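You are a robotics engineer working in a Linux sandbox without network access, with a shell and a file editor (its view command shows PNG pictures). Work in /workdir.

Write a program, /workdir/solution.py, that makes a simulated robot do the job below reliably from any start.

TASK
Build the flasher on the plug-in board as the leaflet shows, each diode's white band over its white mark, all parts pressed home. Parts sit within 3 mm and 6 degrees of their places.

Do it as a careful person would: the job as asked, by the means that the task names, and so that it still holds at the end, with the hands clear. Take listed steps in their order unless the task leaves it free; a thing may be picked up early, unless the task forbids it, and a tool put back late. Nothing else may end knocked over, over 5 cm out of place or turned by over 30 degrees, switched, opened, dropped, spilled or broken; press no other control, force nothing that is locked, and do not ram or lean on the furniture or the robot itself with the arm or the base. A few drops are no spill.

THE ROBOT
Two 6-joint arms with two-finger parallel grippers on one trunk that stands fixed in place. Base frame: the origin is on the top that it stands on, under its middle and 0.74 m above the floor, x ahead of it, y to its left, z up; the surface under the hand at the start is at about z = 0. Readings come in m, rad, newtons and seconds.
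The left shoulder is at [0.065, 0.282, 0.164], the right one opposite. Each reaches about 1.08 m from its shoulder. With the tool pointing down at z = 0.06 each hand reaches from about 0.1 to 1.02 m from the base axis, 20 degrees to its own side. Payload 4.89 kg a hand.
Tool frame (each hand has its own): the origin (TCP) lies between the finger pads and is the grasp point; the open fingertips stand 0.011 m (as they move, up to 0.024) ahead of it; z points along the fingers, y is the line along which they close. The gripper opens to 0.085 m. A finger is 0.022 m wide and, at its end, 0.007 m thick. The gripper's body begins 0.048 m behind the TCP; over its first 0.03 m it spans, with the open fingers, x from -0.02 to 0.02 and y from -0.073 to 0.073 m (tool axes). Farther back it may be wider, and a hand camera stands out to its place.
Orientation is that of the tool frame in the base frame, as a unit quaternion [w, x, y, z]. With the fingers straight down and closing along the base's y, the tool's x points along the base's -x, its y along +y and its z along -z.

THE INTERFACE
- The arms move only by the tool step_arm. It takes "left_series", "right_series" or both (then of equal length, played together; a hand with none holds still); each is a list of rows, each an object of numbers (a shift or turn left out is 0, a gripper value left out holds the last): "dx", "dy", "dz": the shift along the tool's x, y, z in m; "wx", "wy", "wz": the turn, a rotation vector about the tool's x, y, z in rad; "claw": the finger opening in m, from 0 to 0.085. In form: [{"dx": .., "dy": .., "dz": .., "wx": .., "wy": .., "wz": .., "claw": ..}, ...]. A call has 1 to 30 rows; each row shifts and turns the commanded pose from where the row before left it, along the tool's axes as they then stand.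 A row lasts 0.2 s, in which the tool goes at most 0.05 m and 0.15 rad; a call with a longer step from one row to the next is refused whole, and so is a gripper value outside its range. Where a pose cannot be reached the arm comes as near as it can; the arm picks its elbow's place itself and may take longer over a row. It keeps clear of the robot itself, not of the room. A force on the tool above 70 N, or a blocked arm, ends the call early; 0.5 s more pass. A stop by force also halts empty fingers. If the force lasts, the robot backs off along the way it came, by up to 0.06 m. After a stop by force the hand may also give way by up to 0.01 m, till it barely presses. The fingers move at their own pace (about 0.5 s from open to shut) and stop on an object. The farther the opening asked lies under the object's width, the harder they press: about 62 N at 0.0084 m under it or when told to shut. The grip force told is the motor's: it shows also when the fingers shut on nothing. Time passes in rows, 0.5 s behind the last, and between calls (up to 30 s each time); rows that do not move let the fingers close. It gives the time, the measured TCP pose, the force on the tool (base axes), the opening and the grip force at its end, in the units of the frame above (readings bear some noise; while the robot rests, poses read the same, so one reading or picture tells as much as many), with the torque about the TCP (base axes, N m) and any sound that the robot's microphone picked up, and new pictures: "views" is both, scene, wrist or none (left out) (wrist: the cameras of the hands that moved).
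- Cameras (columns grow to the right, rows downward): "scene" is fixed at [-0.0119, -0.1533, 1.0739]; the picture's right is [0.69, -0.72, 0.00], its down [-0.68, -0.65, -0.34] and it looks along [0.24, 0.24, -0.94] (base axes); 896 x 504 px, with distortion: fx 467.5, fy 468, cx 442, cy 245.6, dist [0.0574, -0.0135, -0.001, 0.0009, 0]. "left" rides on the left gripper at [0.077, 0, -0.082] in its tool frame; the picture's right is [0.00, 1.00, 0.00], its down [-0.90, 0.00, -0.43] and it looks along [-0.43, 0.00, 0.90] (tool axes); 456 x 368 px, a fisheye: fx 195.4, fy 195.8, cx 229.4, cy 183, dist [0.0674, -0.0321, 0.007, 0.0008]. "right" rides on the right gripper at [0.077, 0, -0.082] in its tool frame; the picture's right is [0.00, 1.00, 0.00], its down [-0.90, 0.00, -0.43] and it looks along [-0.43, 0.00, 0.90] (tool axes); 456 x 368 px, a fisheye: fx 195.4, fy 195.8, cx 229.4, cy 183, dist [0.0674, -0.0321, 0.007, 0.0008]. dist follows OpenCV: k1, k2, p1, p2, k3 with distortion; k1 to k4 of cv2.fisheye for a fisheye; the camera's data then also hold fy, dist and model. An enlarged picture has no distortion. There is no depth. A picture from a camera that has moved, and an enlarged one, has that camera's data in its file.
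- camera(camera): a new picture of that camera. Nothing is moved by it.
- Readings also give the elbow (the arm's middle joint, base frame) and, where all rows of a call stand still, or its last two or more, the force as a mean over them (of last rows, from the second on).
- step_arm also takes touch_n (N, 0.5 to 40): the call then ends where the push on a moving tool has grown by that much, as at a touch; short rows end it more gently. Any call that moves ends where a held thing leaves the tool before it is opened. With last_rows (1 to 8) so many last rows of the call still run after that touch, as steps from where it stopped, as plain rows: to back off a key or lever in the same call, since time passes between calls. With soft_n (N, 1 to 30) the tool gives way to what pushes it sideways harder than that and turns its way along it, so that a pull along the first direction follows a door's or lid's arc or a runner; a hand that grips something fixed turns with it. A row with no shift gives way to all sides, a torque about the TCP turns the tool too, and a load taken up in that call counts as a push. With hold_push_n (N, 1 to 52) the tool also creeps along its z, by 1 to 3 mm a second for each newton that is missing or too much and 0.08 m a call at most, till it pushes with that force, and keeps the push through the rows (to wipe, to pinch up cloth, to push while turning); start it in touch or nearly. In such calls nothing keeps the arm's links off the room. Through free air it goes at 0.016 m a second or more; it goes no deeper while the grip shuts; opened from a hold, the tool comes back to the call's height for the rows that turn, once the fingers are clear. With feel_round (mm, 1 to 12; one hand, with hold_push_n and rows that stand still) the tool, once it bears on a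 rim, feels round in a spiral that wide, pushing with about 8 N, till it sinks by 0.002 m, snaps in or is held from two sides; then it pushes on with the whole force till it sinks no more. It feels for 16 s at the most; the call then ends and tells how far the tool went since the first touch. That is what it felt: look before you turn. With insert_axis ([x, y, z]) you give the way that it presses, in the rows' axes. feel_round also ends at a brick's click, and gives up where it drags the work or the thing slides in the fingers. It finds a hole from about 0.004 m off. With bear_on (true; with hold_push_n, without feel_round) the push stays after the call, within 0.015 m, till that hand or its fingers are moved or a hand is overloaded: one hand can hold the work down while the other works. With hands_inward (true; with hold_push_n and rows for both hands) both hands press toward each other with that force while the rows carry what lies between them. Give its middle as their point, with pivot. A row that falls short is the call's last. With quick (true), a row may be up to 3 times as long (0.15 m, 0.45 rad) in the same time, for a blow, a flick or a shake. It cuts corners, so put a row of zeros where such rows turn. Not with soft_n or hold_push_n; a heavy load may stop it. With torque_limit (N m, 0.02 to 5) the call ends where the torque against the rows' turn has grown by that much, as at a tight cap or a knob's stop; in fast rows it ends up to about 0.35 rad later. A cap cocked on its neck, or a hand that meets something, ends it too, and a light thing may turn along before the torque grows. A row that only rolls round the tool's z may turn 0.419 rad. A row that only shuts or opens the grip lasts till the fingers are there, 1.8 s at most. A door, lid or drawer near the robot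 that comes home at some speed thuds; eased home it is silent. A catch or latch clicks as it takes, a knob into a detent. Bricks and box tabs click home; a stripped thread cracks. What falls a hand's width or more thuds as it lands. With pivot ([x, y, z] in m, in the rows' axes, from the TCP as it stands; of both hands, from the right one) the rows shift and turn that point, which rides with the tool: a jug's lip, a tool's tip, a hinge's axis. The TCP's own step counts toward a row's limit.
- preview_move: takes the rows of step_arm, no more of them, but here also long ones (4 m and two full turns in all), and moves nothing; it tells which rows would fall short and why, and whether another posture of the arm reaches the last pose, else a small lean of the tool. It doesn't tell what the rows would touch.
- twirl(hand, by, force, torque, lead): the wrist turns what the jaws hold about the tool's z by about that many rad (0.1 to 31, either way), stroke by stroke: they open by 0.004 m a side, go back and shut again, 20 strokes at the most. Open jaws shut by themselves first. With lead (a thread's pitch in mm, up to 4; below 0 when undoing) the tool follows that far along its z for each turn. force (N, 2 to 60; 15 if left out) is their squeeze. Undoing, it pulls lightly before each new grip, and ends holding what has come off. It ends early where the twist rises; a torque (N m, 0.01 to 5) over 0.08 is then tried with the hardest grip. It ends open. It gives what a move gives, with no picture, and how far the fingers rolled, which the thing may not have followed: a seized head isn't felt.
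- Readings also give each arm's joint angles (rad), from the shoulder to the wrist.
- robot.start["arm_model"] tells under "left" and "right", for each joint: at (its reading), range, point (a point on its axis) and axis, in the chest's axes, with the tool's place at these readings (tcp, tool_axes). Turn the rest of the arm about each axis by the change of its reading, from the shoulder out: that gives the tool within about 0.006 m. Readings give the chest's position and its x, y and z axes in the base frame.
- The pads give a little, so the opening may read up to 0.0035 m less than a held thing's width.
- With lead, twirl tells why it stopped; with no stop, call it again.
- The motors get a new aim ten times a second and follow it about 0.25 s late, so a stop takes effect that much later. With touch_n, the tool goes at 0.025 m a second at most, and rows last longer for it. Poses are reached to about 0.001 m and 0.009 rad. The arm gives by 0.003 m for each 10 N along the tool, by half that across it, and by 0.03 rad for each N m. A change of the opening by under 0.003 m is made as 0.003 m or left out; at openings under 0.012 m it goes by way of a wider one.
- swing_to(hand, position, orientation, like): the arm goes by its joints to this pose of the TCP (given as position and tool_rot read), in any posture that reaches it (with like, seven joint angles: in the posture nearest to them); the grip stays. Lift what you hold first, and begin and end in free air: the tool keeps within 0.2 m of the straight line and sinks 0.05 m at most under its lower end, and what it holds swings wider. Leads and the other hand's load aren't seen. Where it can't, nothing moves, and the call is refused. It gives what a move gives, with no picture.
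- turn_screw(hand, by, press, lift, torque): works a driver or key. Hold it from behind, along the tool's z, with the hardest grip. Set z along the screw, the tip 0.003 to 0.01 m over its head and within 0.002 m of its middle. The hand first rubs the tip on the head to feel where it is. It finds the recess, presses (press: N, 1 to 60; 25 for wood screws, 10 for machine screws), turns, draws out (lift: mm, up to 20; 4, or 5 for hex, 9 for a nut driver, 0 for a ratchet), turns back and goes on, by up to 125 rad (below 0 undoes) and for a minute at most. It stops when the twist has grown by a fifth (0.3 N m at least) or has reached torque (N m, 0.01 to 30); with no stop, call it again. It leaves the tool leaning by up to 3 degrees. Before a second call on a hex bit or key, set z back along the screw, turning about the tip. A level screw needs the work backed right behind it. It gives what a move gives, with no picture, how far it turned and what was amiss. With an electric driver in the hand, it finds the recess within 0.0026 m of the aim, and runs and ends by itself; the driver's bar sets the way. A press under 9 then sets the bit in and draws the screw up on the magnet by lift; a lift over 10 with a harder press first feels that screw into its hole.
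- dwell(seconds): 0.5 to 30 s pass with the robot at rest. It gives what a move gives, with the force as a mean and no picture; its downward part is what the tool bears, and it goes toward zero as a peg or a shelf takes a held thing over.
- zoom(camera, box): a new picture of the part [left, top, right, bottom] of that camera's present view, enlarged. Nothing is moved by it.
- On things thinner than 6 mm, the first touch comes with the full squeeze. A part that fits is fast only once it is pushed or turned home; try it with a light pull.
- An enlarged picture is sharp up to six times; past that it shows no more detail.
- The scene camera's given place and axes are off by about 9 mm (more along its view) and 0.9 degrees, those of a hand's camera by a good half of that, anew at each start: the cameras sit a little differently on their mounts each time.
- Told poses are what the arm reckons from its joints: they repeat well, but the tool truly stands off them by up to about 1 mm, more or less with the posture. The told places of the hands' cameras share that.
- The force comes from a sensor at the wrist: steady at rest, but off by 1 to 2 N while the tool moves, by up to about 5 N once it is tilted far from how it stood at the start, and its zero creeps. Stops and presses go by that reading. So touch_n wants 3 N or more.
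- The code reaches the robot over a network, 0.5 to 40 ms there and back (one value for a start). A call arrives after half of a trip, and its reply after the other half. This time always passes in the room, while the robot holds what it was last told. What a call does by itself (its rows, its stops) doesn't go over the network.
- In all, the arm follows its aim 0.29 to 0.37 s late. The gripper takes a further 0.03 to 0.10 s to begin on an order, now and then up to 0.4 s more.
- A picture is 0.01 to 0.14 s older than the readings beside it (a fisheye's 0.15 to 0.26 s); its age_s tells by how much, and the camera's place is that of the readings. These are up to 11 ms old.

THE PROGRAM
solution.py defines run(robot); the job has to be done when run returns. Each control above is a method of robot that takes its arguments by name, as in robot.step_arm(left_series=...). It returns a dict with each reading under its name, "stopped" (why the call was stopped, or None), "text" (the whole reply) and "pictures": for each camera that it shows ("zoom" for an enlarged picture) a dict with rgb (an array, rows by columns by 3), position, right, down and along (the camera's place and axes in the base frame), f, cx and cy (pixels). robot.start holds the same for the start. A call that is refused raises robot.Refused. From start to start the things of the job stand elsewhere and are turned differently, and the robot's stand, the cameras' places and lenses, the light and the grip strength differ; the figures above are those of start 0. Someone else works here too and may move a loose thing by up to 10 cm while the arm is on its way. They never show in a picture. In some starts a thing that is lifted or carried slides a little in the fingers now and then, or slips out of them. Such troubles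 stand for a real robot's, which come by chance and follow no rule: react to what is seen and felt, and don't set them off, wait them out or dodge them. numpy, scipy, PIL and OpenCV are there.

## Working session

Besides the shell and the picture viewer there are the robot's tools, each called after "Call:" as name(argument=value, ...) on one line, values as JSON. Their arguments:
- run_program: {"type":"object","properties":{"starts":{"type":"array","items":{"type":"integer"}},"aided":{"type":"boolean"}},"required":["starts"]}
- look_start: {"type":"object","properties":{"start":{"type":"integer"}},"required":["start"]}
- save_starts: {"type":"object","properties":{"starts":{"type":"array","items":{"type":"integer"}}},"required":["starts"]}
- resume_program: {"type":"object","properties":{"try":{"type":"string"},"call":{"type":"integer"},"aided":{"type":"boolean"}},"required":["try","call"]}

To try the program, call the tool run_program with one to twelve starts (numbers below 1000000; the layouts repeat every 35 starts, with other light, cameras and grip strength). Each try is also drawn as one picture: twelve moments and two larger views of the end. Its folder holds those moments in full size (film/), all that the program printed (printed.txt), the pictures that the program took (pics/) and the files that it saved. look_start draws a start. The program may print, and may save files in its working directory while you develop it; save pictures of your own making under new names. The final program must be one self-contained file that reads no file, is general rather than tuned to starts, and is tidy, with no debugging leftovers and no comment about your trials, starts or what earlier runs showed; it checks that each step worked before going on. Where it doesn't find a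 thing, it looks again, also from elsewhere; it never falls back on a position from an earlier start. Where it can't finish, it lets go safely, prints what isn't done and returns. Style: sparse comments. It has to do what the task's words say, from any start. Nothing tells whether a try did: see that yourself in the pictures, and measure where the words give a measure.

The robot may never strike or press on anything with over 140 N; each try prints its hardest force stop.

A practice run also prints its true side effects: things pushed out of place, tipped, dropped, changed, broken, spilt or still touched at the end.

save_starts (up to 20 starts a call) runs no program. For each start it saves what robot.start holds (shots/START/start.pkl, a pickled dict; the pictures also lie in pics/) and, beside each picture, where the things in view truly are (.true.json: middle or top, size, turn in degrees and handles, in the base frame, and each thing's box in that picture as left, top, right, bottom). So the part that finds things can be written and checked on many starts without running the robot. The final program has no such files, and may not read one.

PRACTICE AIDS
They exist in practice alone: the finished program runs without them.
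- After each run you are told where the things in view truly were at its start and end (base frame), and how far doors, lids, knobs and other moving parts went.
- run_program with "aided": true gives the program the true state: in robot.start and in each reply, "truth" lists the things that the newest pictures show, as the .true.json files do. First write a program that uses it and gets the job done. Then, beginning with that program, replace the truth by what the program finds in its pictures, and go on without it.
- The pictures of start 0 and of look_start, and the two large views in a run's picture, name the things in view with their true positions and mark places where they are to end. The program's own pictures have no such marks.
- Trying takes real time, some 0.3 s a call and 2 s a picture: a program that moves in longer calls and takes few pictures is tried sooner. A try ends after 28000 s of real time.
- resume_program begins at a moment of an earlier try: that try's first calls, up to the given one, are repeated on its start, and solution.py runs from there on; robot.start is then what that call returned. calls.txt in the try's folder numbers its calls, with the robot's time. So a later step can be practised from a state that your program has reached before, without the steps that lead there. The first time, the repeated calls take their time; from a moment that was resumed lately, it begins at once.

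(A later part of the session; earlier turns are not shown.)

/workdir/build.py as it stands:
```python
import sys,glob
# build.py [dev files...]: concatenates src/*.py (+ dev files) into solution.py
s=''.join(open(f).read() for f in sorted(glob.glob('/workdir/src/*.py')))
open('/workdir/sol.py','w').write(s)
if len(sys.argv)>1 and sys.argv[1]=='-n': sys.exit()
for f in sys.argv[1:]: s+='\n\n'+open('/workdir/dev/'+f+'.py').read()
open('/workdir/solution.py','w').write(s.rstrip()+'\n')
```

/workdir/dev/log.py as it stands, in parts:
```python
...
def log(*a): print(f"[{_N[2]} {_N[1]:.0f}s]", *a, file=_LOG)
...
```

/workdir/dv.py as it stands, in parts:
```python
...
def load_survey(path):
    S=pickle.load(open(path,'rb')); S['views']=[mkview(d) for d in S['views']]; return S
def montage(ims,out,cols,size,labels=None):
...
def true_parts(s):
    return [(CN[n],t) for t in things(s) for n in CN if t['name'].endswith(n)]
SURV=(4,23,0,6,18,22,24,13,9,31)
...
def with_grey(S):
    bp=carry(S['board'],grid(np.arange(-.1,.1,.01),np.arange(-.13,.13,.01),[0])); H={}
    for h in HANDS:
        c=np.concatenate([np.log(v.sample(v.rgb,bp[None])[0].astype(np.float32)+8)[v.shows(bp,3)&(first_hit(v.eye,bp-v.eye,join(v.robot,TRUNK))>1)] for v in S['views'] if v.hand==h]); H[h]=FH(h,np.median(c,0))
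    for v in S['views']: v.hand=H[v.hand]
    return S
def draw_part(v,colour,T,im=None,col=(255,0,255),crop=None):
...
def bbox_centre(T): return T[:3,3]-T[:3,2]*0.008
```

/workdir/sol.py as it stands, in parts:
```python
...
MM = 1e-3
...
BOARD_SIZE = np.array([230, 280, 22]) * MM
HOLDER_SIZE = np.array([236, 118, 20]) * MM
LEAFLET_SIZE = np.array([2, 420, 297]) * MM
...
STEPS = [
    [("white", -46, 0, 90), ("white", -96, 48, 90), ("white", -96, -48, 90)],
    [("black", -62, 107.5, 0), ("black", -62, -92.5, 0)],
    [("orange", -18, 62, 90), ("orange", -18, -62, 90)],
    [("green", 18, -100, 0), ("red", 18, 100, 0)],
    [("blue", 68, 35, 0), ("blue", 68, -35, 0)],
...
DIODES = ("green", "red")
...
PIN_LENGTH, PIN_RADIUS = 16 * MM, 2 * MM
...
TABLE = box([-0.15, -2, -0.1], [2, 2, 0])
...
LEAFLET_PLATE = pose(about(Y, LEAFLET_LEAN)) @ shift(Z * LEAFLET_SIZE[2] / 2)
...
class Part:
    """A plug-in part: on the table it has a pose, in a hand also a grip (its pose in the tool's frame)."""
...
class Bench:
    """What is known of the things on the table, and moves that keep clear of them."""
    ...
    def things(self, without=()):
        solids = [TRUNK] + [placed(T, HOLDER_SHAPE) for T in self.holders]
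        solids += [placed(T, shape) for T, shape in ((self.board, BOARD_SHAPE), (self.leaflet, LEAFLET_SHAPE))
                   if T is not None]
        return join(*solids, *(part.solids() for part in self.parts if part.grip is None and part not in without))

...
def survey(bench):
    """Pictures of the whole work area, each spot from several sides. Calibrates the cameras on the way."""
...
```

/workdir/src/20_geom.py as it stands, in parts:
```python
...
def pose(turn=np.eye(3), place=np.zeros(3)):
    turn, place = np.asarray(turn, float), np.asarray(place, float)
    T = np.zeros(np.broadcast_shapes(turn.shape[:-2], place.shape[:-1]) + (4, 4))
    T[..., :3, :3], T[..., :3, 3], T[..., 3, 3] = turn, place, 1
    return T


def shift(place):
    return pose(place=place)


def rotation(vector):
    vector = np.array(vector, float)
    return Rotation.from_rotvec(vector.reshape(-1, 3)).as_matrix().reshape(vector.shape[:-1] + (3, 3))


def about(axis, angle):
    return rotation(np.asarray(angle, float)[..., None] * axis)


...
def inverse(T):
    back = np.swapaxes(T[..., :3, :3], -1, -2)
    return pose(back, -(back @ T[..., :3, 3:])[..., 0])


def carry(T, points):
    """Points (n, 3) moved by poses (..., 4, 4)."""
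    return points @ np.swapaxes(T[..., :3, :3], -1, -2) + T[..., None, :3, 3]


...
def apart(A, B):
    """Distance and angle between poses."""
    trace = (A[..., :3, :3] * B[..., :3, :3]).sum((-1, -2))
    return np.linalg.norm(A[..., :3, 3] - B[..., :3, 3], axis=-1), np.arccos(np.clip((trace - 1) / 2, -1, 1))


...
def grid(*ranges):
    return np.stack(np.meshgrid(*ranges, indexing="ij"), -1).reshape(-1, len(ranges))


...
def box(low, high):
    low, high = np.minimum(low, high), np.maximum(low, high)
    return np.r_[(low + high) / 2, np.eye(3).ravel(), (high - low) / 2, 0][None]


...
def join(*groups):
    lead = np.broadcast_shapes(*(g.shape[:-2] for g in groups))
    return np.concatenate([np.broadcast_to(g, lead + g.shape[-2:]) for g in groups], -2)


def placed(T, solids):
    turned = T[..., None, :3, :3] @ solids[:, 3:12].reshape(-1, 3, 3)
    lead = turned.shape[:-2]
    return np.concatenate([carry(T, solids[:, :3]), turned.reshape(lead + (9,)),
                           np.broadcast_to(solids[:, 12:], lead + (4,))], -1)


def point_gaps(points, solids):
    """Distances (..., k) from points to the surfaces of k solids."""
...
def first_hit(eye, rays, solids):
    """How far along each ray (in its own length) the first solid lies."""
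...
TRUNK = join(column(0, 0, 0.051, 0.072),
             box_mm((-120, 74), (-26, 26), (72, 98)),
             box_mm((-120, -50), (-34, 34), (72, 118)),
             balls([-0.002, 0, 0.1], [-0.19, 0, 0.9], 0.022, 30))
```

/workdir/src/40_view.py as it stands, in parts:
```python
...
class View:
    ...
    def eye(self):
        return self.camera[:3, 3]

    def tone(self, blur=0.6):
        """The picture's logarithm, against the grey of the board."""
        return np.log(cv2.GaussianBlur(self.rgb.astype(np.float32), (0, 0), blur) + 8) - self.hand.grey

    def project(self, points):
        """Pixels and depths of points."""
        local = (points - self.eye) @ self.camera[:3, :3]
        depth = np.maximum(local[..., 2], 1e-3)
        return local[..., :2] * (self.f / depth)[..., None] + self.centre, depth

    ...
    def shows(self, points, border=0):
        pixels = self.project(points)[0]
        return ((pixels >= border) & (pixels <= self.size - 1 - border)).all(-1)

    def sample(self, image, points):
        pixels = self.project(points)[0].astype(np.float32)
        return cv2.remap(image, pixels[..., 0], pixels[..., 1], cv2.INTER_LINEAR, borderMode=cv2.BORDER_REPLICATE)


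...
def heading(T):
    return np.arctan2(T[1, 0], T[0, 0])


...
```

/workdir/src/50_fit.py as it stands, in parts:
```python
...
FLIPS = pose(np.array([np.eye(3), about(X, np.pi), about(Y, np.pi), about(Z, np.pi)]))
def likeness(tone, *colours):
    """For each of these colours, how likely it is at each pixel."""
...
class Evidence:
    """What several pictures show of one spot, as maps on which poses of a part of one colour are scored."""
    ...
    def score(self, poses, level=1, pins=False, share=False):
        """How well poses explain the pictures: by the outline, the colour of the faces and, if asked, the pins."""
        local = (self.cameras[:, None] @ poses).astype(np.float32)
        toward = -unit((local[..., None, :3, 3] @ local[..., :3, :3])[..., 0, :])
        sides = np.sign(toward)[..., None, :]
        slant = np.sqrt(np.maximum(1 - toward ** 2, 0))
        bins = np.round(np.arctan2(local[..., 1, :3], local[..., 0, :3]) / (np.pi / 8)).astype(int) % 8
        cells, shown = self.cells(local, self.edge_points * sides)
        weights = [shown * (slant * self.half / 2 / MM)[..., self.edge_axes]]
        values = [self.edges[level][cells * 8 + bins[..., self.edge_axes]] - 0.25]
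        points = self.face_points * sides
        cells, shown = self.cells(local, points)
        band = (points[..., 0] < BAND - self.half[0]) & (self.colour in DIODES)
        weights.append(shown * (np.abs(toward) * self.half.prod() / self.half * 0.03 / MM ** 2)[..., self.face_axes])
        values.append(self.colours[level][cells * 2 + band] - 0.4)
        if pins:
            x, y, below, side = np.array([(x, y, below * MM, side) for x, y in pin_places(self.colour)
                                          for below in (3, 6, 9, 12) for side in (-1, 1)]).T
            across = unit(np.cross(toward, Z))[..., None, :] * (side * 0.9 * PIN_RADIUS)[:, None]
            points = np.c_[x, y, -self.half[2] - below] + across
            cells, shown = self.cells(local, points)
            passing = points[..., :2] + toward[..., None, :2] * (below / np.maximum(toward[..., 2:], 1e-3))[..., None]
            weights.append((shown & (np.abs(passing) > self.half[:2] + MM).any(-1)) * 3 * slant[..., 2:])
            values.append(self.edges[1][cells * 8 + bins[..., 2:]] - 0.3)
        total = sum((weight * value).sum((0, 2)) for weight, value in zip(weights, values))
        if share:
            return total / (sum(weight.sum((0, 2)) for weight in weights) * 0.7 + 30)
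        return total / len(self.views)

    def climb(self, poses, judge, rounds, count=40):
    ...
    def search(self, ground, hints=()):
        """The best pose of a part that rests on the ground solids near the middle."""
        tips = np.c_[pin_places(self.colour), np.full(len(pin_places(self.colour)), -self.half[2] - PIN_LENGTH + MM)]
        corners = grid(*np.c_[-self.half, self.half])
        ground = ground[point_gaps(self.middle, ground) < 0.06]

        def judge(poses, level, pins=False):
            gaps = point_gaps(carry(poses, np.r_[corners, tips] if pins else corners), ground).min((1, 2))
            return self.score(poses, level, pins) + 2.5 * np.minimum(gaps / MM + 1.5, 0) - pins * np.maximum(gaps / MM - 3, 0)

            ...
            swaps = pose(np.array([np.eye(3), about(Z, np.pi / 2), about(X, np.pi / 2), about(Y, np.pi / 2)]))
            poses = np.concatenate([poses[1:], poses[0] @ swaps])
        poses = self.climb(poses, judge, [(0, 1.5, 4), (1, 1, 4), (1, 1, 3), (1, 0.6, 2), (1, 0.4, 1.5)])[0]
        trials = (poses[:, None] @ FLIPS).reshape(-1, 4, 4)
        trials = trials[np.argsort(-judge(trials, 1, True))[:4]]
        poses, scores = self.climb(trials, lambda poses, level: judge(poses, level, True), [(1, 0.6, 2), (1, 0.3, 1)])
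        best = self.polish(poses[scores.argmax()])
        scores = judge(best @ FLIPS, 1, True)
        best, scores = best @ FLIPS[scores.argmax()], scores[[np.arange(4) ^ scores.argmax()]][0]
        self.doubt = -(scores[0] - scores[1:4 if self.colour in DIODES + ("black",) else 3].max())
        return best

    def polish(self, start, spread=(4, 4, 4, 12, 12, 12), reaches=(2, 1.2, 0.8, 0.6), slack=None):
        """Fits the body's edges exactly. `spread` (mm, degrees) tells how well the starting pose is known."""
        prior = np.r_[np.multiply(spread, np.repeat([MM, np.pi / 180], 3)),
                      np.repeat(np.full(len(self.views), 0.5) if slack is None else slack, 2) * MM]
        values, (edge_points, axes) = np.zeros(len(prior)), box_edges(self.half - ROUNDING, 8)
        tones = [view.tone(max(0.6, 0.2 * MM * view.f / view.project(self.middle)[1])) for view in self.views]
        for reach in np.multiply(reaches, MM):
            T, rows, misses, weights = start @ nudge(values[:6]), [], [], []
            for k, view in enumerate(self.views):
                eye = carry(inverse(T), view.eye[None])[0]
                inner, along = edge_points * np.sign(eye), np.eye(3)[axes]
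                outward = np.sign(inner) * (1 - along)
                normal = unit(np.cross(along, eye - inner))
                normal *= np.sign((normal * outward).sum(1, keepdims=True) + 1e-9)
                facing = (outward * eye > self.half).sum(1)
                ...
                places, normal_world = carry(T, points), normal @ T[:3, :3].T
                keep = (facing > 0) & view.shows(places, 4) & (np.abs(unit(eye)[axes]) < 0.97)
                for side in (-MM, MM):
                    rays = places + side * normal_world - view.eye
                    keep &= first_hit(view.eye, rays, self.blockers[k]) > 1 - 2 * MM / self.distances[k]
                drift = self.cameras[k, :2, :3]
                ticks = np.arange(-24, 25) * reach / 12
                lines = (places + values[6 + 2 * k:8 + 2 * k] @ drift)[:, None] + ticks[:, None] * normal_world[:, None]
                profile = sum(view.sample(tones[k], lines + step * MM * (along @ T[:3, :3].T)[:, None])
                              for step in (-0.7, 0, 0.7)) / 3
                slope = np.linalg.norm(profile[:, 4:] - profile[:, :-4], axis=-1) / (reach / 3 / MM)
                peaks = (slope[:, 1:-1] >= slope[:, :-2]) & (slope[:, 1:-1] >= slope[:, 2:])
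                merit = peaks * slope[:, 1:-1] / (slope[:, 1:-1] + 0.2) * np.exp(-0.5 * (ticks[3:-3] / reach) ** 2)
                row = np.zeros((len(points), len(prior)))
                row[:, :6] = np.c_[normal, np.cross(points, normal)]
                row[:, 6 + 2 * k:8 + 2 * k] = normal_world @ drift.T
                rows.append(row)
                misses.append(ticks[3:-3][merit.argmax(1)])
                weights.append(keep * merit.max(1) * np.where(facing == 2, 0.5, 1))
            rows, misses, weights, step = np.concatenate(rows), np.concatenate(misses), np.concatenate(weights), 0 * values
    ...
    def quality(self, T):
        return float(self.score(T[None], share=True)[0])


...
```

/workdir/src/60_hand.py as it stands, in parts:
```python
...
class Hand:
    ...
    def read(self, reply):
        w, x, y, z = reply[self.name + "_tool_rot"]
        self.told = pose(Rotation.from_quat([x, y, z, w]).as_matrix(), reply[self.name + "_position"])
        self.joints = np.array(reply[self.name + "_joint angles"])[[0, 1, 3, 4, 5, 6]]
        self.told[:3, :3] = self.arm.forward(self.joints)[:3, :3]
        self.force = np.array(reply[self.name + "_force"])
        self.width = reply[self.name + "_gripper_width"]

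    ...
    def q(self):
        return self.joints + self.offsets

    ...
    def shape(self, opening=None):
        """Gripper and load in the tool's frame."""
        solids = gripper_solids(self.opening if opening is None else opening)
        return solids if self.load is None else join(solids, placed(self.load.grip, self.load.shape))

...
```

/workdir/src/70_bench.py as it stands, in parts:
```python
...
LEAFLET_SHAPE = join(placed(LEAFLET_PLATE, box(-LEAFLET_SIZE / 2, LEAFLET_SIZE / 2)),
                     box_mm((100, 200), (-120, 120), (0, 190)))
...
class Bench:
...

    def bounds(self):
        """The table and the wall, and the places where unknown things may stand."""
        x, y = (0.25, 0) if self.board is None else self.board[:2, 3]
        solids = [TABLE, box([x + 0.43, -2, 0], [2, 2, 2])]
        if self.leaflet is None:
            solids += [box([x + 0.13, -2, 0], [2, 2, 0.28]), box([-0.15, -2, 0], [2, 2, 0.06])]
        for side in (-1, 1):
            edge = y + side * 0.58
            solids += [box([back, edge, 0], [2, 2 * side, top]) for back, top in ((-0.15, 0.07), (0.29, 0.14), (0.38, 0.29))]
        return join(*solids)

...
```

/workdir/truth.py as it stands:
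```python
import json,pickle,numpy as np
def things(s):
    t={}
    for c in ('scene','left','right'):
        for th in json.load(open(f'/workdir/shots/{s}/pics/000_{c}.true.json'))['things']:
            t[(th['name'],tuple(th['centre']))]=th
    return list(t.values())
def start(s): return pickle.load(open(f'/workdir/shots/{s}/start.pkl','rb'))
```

View /workdir/v/a.png

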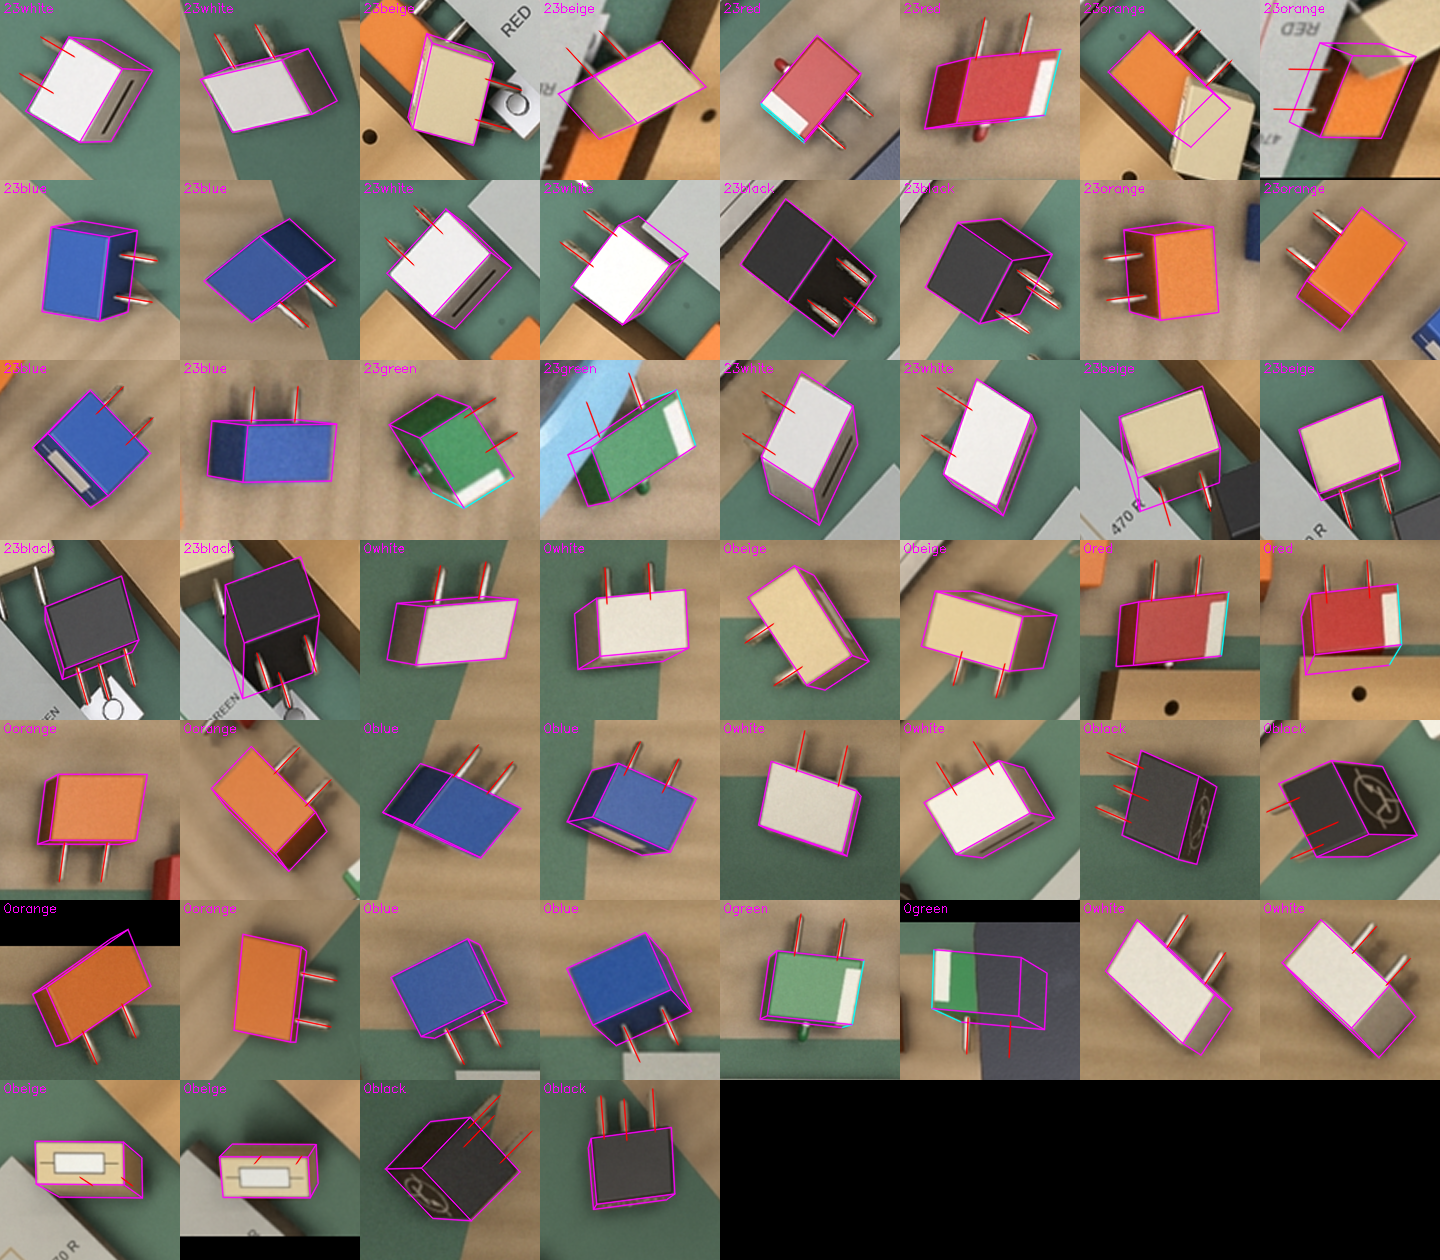

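```bash
cd /workdir && python3 - <<'E'
s=open('src/50_fit.py').read()
s=s.replace('''        tones = [view.tone(max(0.6, 0.2 * MM * view.f / view.project(self.middle)[1])) for view in self.views]
''','''        images = [view.soft(max(0.6, 0.2 * MM * view.f / view.project(self.middle)[1])) for view in self.views]
''')
s=s.replace("view.sample(tones[k], lines","view.sample(images[k], lines")
s=s.replace('''                slope = np.linalg.norm(profile[:, 4:] - profile[:, :-4], axis=-1) / (reach / 3 / MM)
''','''                profile /= profile.mean(1, keepdims=True)
                slope = np.linalg.norm(profile[:, 4:] - profile[:, :-4], axis=-1) / (reach / 3 / MM)
''')
s=s.replace('''        best, scores = best @ FLIPS[scores.argmax()], scores[[np.arange(4) ^ scores.argmax()]][0]
        self.doubt = -(scores[0] - scores[1:4 if self.colour in DIODES + ("black",) else 3].max())
        return best
''','''        rivals = scores.argmax() ^ np.arange(1, 4 if self.colour in DIODES + ("black",) else 3)
        return best @ FLIPS[scores.argmax()], scores.max() - scores[rivals].max()
''').replace('''"""The best pose of a part that rests on the ground solids near the middle."""''','''"""The best pose of a part that rests on the ground near the middle, and its lead over the flipped poses."""''')
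s+='''def fit_outline(views, guess, outline, inward, channel, reach, swing):
    """The level pose near a guess at which a thing's outline stands out most in one mix of the colour channels."""
    views = [view for view in views if view.shows(carry(guess, outline)).sum() > 2]
    images, best = [view.tone(1) @ np.float32(channel) for view in views], guess
    ticks = np.linspace(-1, 1, 9)
    while views and reach > MM:
        x, y, turn = grid(ticks * reach, ticks * reach, ticks * swing).T
        trials = best @ pose(about(Z, turn), np.c_[x, y, 0 * x])
        inner, outer = (carry(trials, outline + side * inward * max(reach / 5, MM)) for side in (1, -1))
        score = -20 * sum(apart(trials, guess) * np.array([[1], [0.1]]))
        for view, image in zip(views, images):
            middle = carry(best, outline)
            seen = view.shows(middle, 5) & (first_hit(view.eye, middle - view.eye, view.robot) > 1)
            if seen.any():
                score += np.tanh((view.sample(image, inner[:, seen]) - view.sample(image, outer[:, seen])) / 0.4).sum(1)
        best, reach, swing = trials[score.argmax()], reach / 3, swing / 3
    return best


def rectangle(half_x, half_y, count):
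    """Points round a rectangle, with the inward direction at each."""
    share = np.linspace(-0.95, 0.95, count)
    points = np.r_[grid([-half_x, half_x], share * half_y, [0]), grid(share * half_x, [-half_y, half_y], [0])]
    return points, -np.sign(points) * (np.abs(points) >= [half_x, half_y, 1])


def fit_holder(views, guess, reach, swing):
    outline, inward = rectangle(*HOLDER_SIZE[:2] / 2, 16)
    return fit_outline(views, guess, outline + HOLDER_SIZE[2] / 2 * Z, inward, (1, 0, 0), reach, swing)


def fit_leaflet(views, guess):
    outline, inward = rectangle(LEAFLET_SIZE[2] / 2, LEAFLET_SIZE[1] / 2, 16)
    upright = LEAFLET_PLATE @ pose(about(Y, -np.pi / 2))
    outline, inward = carry(upright, outline), inward @ upright[:3, :3].T
    low = outline[:, 2] < 0.16
    return fit_outline(views, guess, outline[low], inward[low], (-1.5, 0, 2), 0.18, 0.25)


def overhead(views, points):
    """The median of what the pictures show at these points of a level, where the robot does not hide them."""
    count, layers = np.zeros(points.shape[:2], int), np.full((8,) + points.shape, np.nan, np.float32)
    for view in views:
        seen = view.shows(points) & (count < len(layers))
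        if seen.any():
            seen[seen] = first_hit(view.eye, points[seen] - view.eye, join(view.robot, TRUNK)) > 1
            layers[count[seen], *np.nonzero(seen)] = view.sample(view.tone(1), points)[seen]
            count += seen
    layers.sort(0)
    middle = [np.take_along_axis(layers, k[None, ..., None], 0)[0] for k in (np.maximum(count - 1, 0) // 2, count // 2)]
    return np.nan_to_num(sum(middle) / 2), count > 0


def blobs(views, middle, reach, colours, blocked):
    """For each colour, the places where a patch of it stands out, best first, with their strength."""
    cell = 2 * MM
    xs, ys = (np.arange(-half, half, cell) for half in reach)
    points = (middle * [1, 1, 0] + grid(xs, ys, [0.019])).reshape(len(xs), len(ys), 3)
    tone, known = overhead(views, points)
    known &= point_gaps(points, blocked).min(-1) > 0

    def mean(image, blur):
        return cv2.GaussianBlur(image * known, (0, 0), blur) / (cv2.GaussianBlur(np.float32(known), (0, 0), blur) + 0.1)

    lighter = np.tanh((mean(tone[..., 1] + 1, 2) - mean(tone[..., 1] + 1, 12)) / 0.15)
    found = {}
    for colour, likely in zip(colours, likeness(tone, *colours)):
        if colour in ("white", "beige"):
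            likely = likely * (0.5 + 0.5 * lighter)
        strength = (mean(likely, 3.5) - 0.8 * mean(likely, 14)) * known
        peaks = np.nonzero((strength >= cv2.dilate(strength, np.ones((11, 11), np.uint8))) & (strength > 0.1))
        found[colour] = sorted(zip(strength[peaks], points[peaks]), key=lambda peak: -peak[0])
    return found


def views_of(views, middle):
    """The sharpest picture of a spot from each place that has it in the open."""
    corners = middle + grid([-0.02, 0.02], [-0.02, 0.02], [0])
    showing = [view for view in views if view.shows(corners).all()
               and (first_hit(view.eye, corners - view.eye, join(view.robot, TRUNK)) > 1).sum() >= 2]
    return list({tuple(view.eye.round(2)): view for view in sorted(showing, key=lambda view: view.f)}.values())


'''
open('src/50_fit.py','w').write(s)
s=open('src/40_view.py').read()
s=s.replace('''    def tone(self, blur=0.6):
        """The picture's logarithm, against the grey of the board."""
        return np.log(cv2.GaussianBlur(self.rgb.astype(np.float32), (0, 0), blur) + 8) - self.hand.grey
''','''    def soft(self, blur):
        return cv2.GaussianBlur(self.rgb.astype(np.float32), (0, 0), blur) + 8

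    def tone(self, blur):
        """The picture's logarithm, against the grey of the board."""
        return np.log(self.soft(blur)) - self.hand.grey
''')
open('src/40_view.py','w').write(s)
E
cat > src/76_find.py <<'E'
def find_furniture(bench, views):
    bench.holders = [fit_holder(views, bench.board @ shift([0, y, HOLDER_SIZE[2] / 2 - BOARD_SIZE[2]]), 0.04, 0.2)
                     for y in (0.25, -0.25)]
    bench.leaflet = fit_leaflet(views, bench.board @ shift([0.2, 0, -BOARD_SIZE[2]]))


def fit_part(bench, part, views, middle, hints=()):
    """Looks for a part near a place in these pictures. Sets its pose, how well that fits and how sure its turn is."""
    views = views_of(views, middle)
    if len(views) < 2:
        return False
    evidence = Evidence(views, part.colour, middle, bench.things([part]))
    part.pose, part.lead = evidence.search(join(TABLE, bench.things(bench.parts)), hints)
    part.quality, part.views = evidence.quality(part.pose), views
    return True


def find_parts(bench, views, middle, reach):
    """Adds the parts that are missing from the bench's list and show in these pictures."""
    wanted = [slot[0] for step in STEPS for slot in step]
    for part in bench.parts:
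        wanted.remove(part.colour)
    blocked = join(placed(bench.leaflet, box([-0.005, -0.215, 0], [0.2, 0.215, 1])), TRUNK[:4],
                   *(hand.arm.foot for hand in bench.hands))
    options = []
    for colour, peaks in blobs(views, middle, reach, sorted(set(wanted)), blocked).items():
        peaks = [peak for peak in peaks if all(np.linalg.norm(peak[1][:2] - part.middle[:2]) > 0.017 for part in bench.parts)]
        for strength, place in peaks[:wanted.count(colour) + 2]:
            part = Part(colour, shift(place))
            if fit_part(bench, part, views, place) and part.quality > 0.15:
                options.append((part.quality + 0.5 * strength, part))
                part.strength = strength
    for _, part in sorted(options, key=lambda option: -option[0]):
        if part.colour in wanted and all(np.linalg.norm(part.middle - old.middle) > 0.015 for old in bench.parts):
            wanted.remove(part.colour)
            bench.parts.append(part)
    return options


E
python3 build.py -n; cat > t5.py <<'E'
from dv import *
import sys,time
class R: pass
def bench_of(s,run='014'):
    r=R(); r.start=start(s); b=Bench(r); S=with_grey(load_survey(f'runs/{run}_start{s}/survey.pkl')); b.board=S['board']
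    t=time.time(); find_furniture(b,S['views']); t1=time.time()
    o=find_parts(b,S['views'],b.board[:3,3]+[-.02,0,0],(.36,.5)); 
    return b,S,o,(t1-t,time.time()-t1)
if __name__=='__main__':
  ims=[];lab=[]
  for s in map(int,sys.argv[1:] or SURV):
    b,S,o,tt=bench_of(s); T=things(s)
    out=[]
    for h in b.holders:
        t=min([t for t in T if t['name']=='parts holder'],key=lambda t:np.linalg.norm(t['centre']-h[:3,3]))
        out.append((((h[:3,3]-t['centre'])[:2]*1e3).round(1).tolist(),round(np.degrees(heading(h))-90-t['yaw'],1)))
    t=[t for t in T if t['name']=='flasher leaflet'][0]
    print(s,len(b.parts),np.round(tt,1),out,'leaf',(carry(inverse(b.leaflet),np.array([t['centre']]))[0,:2]*1e3).round(),round(np.degrees(heading(b.leaflet))-90-t['yaw'],1))
    errs=[]
    for p in b.parts:
        ts=[t for c,t in true_parts(s) if c==p.colour]
        t=min(ts,key=lambda t:np.linalg.norm(t['centre']-p.middle)) if ts else dict(centre=np.zeros(3),tilt=0)
        e=(bbox_centre(p.pose)-t['centre'])*1e3; tilt=np.degrees(np.arccos(p.pose[2,2])); errs.append(np.r_[np.abs(e),abs(tilt-t['tilt'])])
        if np.abs(e).max()>2.5 or abs(tilt-t['tilt'])>3 or p.quality<.3 or p.lead<8:
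            print('  ',p.colour,len(p.views),e.round(1),round(tilt),t['tilt'],'q',round(p.quality,2),'s',round(p.strength,2),'lead',round(p.lead))
            for v in p.views[:2]: ims.append(draw_part(v,p.colour,p.pose,crop=180)); lab.append(f'{s}{p.colour}')
    print('   med',np.median(errs,0).round(1),'minacc',round(min(m for m,p in o if p in b.parts),2),'rej',[(p.colour,round(p.quality,2),round(float(p.strength),2)) for m,p in o if p not in b.parts and min(np.linalg.norm(p.middle-q.middle) for q in b.parts)>.015])
  montage(ims,'v/a.png',8,180,lab)
E
python3 t5.py 2>&1 | sed 's/np.float64//g'
```

```text
4 13 [0.8 8.1] [([0.3, 498.9], (-0.0)), ([0.3, -0.7], (-0.0))] leaf [94.  1.] 0.1
   beige 5 [-0.1  0.3 -0.1] 93 90 q 0.41 s 0.55 lead 18
   beige 4 [-0.3 -2.   0.3] 94 90 q 0.35 s 0.45 lead 13
   white 5 [-0.1 -1.  -0.4] 90 90 q 0.29 s 0.46 lead 27
   white 5 [ 258.5 -205.8   11.6] 176 90 q 0.39 s 0.25 lead 33
   black 4 [ 0.5 -0.6 -1.1] 89 90 q 0.22 s 0.54 lead 18
   med [0.3 0.9 0.4 1.6] minacc 0.49 rej [('blue', 0.2, 0.4), ('blue', 0.26, 0.39), ('white', 0.27, 0.46)]
23 13 [ 0.9 10.2] [([0.5, -0.2], (0.1)), ([1.4, -500.2], (0.1))] leaf [93. -0.] -0.3
   white 6 [1.2 0.2 1.6] 93 90 q 0.47 s 0.57 lead 21
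   beige 4 [236.4  40.8  14.4] 102 55 q 0.69 s 0.13 lead 2
   white 4 [231.9  54.8   9.7] 88 90 q 0.57 s 0.34 lead 0
   orange 5 [ 0.3 -0.4 -0. ] 87 90 q 0.38 s 0.7 lead 28
   med [0.6 0.4 0.7 1.8] minacc 0.65 rej [('beige', 0.4, 0.56), ('blue', 0.23, 0.57), ('blue', 0.22, 0.54), ('white', 0.4, 0.58)]
0 13 [ 1.2 11.8] [([-0.3, 0.3], (-0.0)), ([-0.4, 0.6], (-0.0))] leaf [95.  0.] -0.4
   white 5 [102.1 237.7  16.4] 172 90 q 0.62 s 0.29 lead 24
   white 5 [-0.1 -0.3 -0.1] 93 90 q 0.45 s 0.55 lead 18
   beige 6 [-0.6  0.4 -1.2] 0 0 q 0.43 s 0.36 lead 5
   med [0.4 0.4 0.9 1.3] minacc 0.6 rej [('blue', 0.28, 0.58), ('blue', 0.23, 0.57), ('white', 0.28, 0.56)]
6 13 [ 1.2 12. ] [([0.1, 0.1], (0.1)), ([1.1, 0.1], (0.1))] leaf [94. -1.] 0.1
   white 5 [ 37.  -76.5   0.3] 86 90 q 0.49 s 0.32 lead 2
   med [0.8 0.5 0.2 1. ] minacc 0.58 rej [('blue', 0.25, 0.58), ('blue', 0.26, 0.56), ('white', 0.32, 0.55)]
18 13 [ 1.1 10.1] [([0.8, 0.6], (0.0)), ([1.4, 0.1], (-0.1))] leaf [93.  0.] -0.3
   white 4 [139.8 -30.7  11. ] 177 90 q 0.5 s 0.31 lead 35
   black 6 [ 1.4  0.3 14.5] 179 0 q 0.36 s 0.29 lead 2
   med [1.2 0.6 0.7 1.8] minacc 0.5 rej [('blue', 0.23, 0.62), ('blue', 0.24, 0.5), ('white', 0.32, 0.45)]
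Traceback (most recent call last):
  File "/workdir/t5.py", line 15, in <module>
    t=min([t for t in T if t['name']=='parts holder'],key=lambda t:np.linalg.norm(t['centre']-h[:3,3]))
ValueError: min() iterable argument is empty
```

View /workdir/runs/014_start18/film.png

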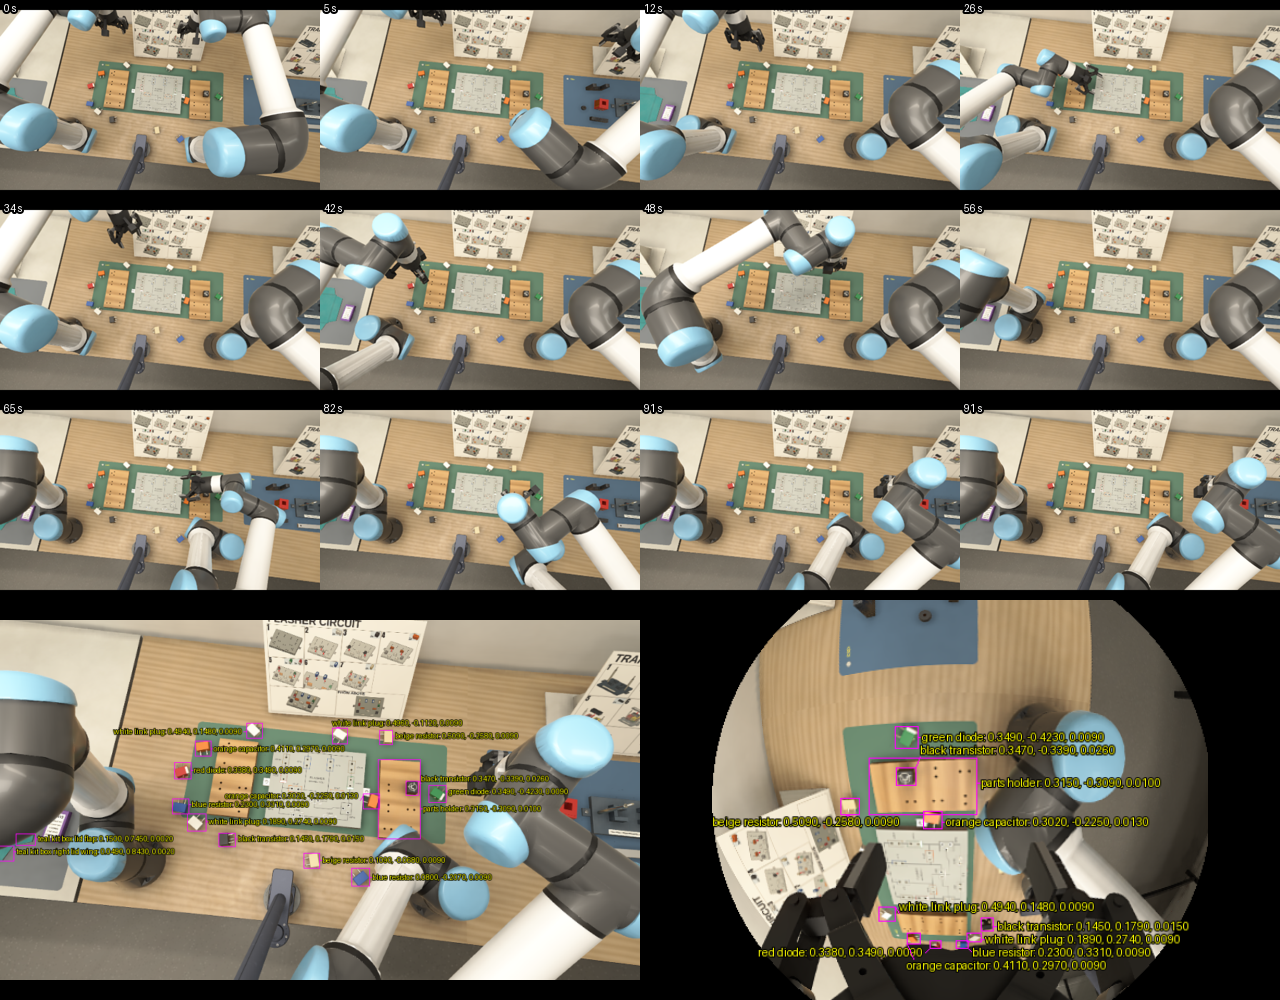

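```bash
cd /workdir && python3 - <<'E'
s=open('t5.py').read()
s=s.replace("""        t=min([t for t in T if t['name']=='parts holder'],key=lambda t:np.linalg.norm(t['centre']-h[:3,3]))
""","""        t=[t for t in T if t['name']=='parts holder' and np.linalg.norm(t['centre']-h[:3,3])<.1]
        if not t: continue
        t=t[0]
""")
open('t5.py','w').write(s)
s=open('src/50_fit.py').read()
s=s.replace('''            gaps = point_gaps(carry(poses, np.r_[corners, tips] if pins else corners), ground).min((1, 2))
''','''            gaps = point_gaps(carry(poses, corners), ground).min((1, 2))
            if pins:
                ends = point_gaps(carry(poses, tips), ground).min(1)
                gaps = np.minimum(gaps, np.where(poses[:, 2, 2] > 0.99, np.minimum(ends[:, 0], ends.min(1).clip(0)), ends.min(1)))
''')
open('src/50_fit.py','w').write(s)
E
python3 build.py -n; python3 t5.py 4 23 0 6 18 22 >/dev/null
```

```text
(no output)
```

View /workdir/v/a.png

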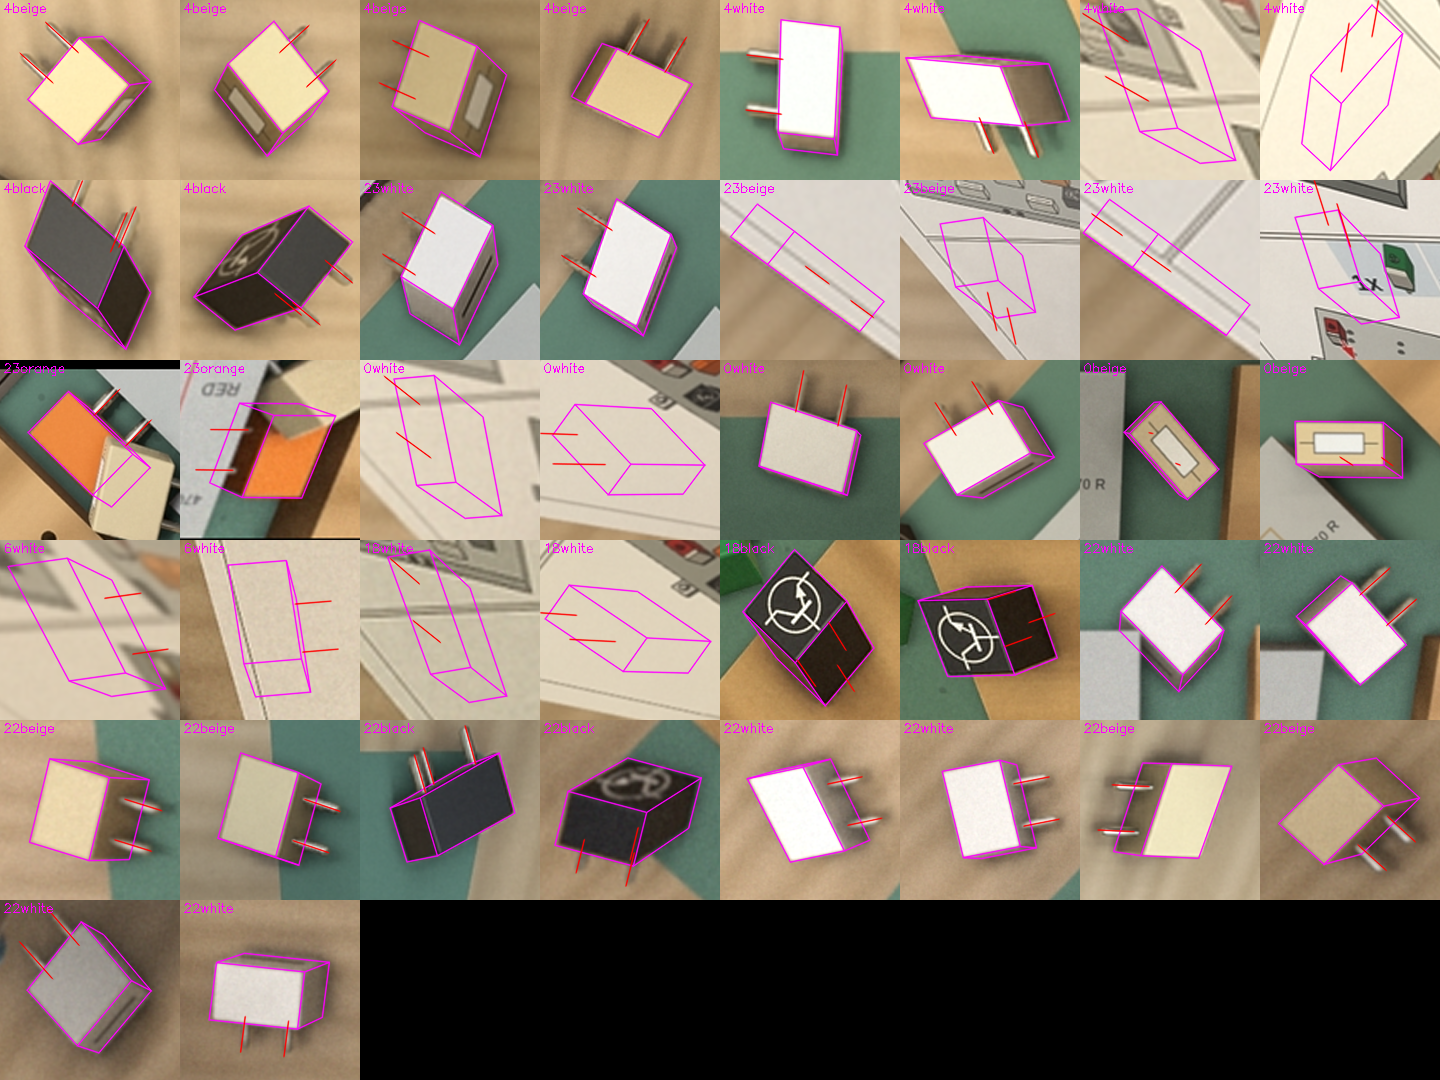

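```bash
cd /workdir && python3 - <<'E'
s=open('src/50_fit.py').read()
s=s.replace('''        total = sum((weight * value).sum((0, 2)) for weight, value in zip(weights, values))
        if share:
            return total / (sum(weight.sum((0, 2)) for weight in weights) * 0.7 + 30)
        return total / len(self.views)
''','''        totals = [(weight * value).sum((0, 2)) for weight, value in zip(weights, values)]
        if share:
            return [total / (0.7 * weight.sum((0, 2)) + 15 * len(self.views)) for total, weight in zip(totals, weights)]
        return sum(totals) / len(self.views)
''')
s=s.replace('''        return float(self.score(T[None], share=True)[0])
''','''        edges, colour = np.ravel(self.score(T[None], share=True))
        self.shares = edges, colour
        return float(edges + 0.3 * min(colour, 0.3) + min(colour + 0.1, 0))

    def settle(self, T, floor):
        """Lays a pose flat on the floor if it nearly lies so."""
        k = np.argmax(np.abs(T[2, :3]))
        up = T[:3, k] * np.sign(T[2, k])
        height = floor + self.half[k] + (PIN_LENGTH if k == 2 and T[2, 2] > 0 and T[2, 3] - floor > 0.02 else 0)
        if up[2] < np.cos(np.radians(5.5)) or abs(T[2, 3] - height) > 2.5 * MM:
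            return T
        flat = pose(rotation(np.cross(up, Z)) @ T[:3, :3], np.r_[T[:2, 3], height])
        return self.polish(flat, np.r_[3 - 2.7 * np.eye(3)[k], 0.15 + 5 * np.eye(3)[k]], (1, 0.6))
''')
s=s.replace('''        return best @ FLIPS[scores.argmax()], scores.max()''','''        return self.settle(best @ FLIPS[scores.argmax()], floor), scores.max()''')
s=s.replace("def overhead(views, points):","def overhead(views, points, blockers):").replace('''first_hit(view.eye, points[seen] - view.eye, join(view.robot, TRUNK)) > 1
            layers''','''first_hit(view.eye, points[seen] - view.eye, join(view.robot, blockers)) > 1
            layers''').replace(", where the robot does not hide them.",", where nothing hides them.")
s=s.replace("def blobs(views, middle, reach, colours, blocked):","def blobs(views, middle, reach, colours, blockers):").replace('''    tone, known = overhead(views, points)
    known &= point_gaps(points, blocked).min(-1) > 0
''','''    tone, known = overhead(views, points, blockers)
''')
s=s.replace("def views_of(views, middle):","def views_of(views, middle, blockers):").replace("corners - view.eye, join(view.robot, TRUNK))","corners - view.eye, join(view.robot, blockers))")
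open('src/50_fit.py','w').write(s)
s=open('src/76_find.py').read()
s=s.replace("views = views_of(views, middle)","views = views_of(views, middle, bench.screens())")
a=s.index("    blocked = join"); b=s.index("    options = []")
s=s[:a]+s[b:]
s=s.replace("sorted(set(wanted)), blocked)","sorted(set(wanted)), bench.screens())")
s=s.replace("    return True\n","    part.shares = evidence.shares\n    return True\n")
open('src/76_find.py','w').write(s)
s=open('src/70_bench.py').read()
s=s.replace('''    def bounds(self)''','''    def screens(self):
        """The tall things that hide parts of the table."""
        return TRUNK if self.leaflet is None else join(TRUNK, placed(self.leaflet @ shift(-0.006 * X), LEAFLET_SHAPE))

    def bounds(self)''')
open('src/70_bench.py','w').write(s)
s=open('t5.py').read()
s=s.replace("round(p.quality,2),round(float(p.strength),2))","np.round(p.shares,2).tolist(),round(float(p.strength),2))").replace("'minacc',round(min(m for m,p in o if p in b.parts),2)","'min',np.min([np.r_[p.shares,p.quality] for p in b.parts],0).round(2)")
s=s.replace("np.abs(e).max()>2.5 or","np.abs(e).max()>3 or").replace("p.quality<.3 or p.lead<8","p.lead<6")
open('t5.py','w').write(s)
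E
python3 build.py -n; python3 t5.py 2>&1 | sed 's/np.float64//g'
```

```text
4 13 [0.8 8.1] [([0.3, -0.7], (-0.0))] leaf [94.  1.] 0.1
   med [0.3 1.  0.  0. ] min [ 0.28 -0.14  0.29] rej [('white', [0.28, 0.22], 0.29), ('white', [0.28, 0.23], 0.27)]
23 13 [0.9 9. ] [([0.5, -0.2], (0.1))] leaf [93. -0.] -0.3
   med [0.5 0.4 0.1 0. ] min [0.28 0.09 0.37] rej [('white', [0.39, 0.06], 0.3), ('white', [0.34, 0.1], 0.28)]
0 13 [0.9 9.7] [([-0.3, 0.3], (-0.0)), ([-0.4, 0.6], (-0.0))] leaf [95.  0.] -0.4
   beige 6 [-0.6  0.4 -0.6] 0 0 q 0.61 s 0.36 lead 5
   white 5 [ 58.4 215.8   8.8] 105 90 q 0.43 s 0.33 lead 14
   med [0.6 0.4 0.1 0. ] min [0.37 0.05 0.43] rej [('white', [0.28, 0.1], 0.56)]
6 13 [0.9 8.6] [([0.1, 0.1], (0.1)), ([1.1, 0.1], (0.1))] leaf [94. -1.] 0.1
   med [0.8 0.6 0.  0. ] min [0.37 0.02 0.41] rej []
18 13 [0.8 8.2] [([0.8, 0.6], (0.0)), ([1.4, 0.1], (-0.1))] leaf [93.  0.] -0.3
   black 6 [ 1.4  0.2 -1.8] 0 0 q 0.61 s 0.29 lead 0
   med [1.3 0.5 0.1 0. ] min [ 0.29 -0.06  0.32] rej [('white', [0.33, 0.17], 0.32), ('white', [0.24, 0.08], 0.3)]
22 13 [0.8 8.1] [] leaf [95.  1.] -0.4
   white 5 [-2.3 -0.8  0.4] 96 90 q 0.4 s 0.37 lead 16
   med [0.9 0.8 0.1 0. ] min [ 0.28 -0.03  0.28] rej [('white', [0.23, 0.16], 0.28)]
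24 13 [0.8 8.5] [([-0.6, 0.2], (0.0)), ([-0.2, 0.2], (0.0))] leaf [93. -0.] -0.2
   white 5 [-1.5 -0.2 -0.1] 90 90 q 0.44 s 0.48 lead 4
   med [0.6 0.5 0.1 0. ] min [ 0.32 -0.01  0.41] rej [('white', [0.22, 0.28], 0.35), ('white', [0.26, 0.15], 0.31)]
13 13 [0.8 8.9] [([-0.5, -0.5], (-0.1)), ([-0.7, -0.9], (-0.1))] leaf [85.  4.] -4.2
   med [0.5 0.4 0.1 0. ] min [ 0.35 -0.01  0.41] rej []
9 13 [0.7 7.3] [([0.4, 0.3], (0.3)), ([-0.4, -0.3], (-0.0))] leaf [94.  0.] -0.6
   white 4 [-2.701e+02  1.984e+02  1.000e-01] 90 90 q 0.56 s 0.57 lead 15
   med [0.6 0.7 0.  0. ] min [0.31 0.04 0.4 ] rej [('white', [0.29, 0.3], 0.31)]
31 13 [0.8 8.6] [([-0.1, -0.5], (0.0)), ([0.3, -0.5], (0.0))] leaf [94. -0.] 0.3
   white 7 [-0.5 -0.3 -1.5] 84 90 q 0.42 s 0.51 lead 16
   med [0.5 0.4 0.1 0. ] min [0.2  0.07 0.23] rej [('white', [0.23, -0.02], 0.35), ('white', [0.3, 0.12], 0.28)]
```

```bash
cd /workdir && cat > t6.py <<'E'
from t5 import *
ims=[];lab=[]
for s in (0,4,23,24,9,31):
    b,S,o,tt=bench_of(s)
    for m,p in o:
        ts=[t for c,t in true_parts(s)]
        if min(np.linalg.norm(t['centre']-p.middle) for t in ts)>.02:
            print(s,p.colour,carry(inverse(b.board),p.middle[None]).round(3),carry(inverse(b.leaflet),p.middle[None]).round(3))
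            for v in p.views[:2]: ims.append(draw_part(v,p.colour,p.pose,crop=150)); lab.append(f'{s}{p.colour}')
montage(ims[:30],'v/a.png',10,150,lab)
E
python3 t6.py
```

```text
0 white [[ 0.219  0.17  -0.006]] [[0.007 0.182 0.016]]
4 white [[0.242 0.009 0.003]] [[0.01  0.045 0.025]]
4 white [[ 0.249 -0.196  0.004]] [[ 0.01  -0.16   0.026]]
23 white [[ 0.218 -0.161 -0.012]] [[ 0.01  -0.161  0.01 ]]
23 white [[ 0.221  0.018 -0.007]] [[0.009 0.018 0.015]]
24 white [[0.254 0.157 0.   ]] [[0.011 0.182 0.022]]
24 white [[ 0.226 -0.185 -0.007]] [[ 0.008 -0.162  0.015]]
9 white [[-0.1    0.37  -0.013]] [[-0.343  0.322  0.009]]
9 white [[ 0.24   0.209 -0.004]] [[0.006 0.182 0.018]]
31 white [[ 0.243 -0.012  0.002]] [[0.012 0.02  0.024]]
```

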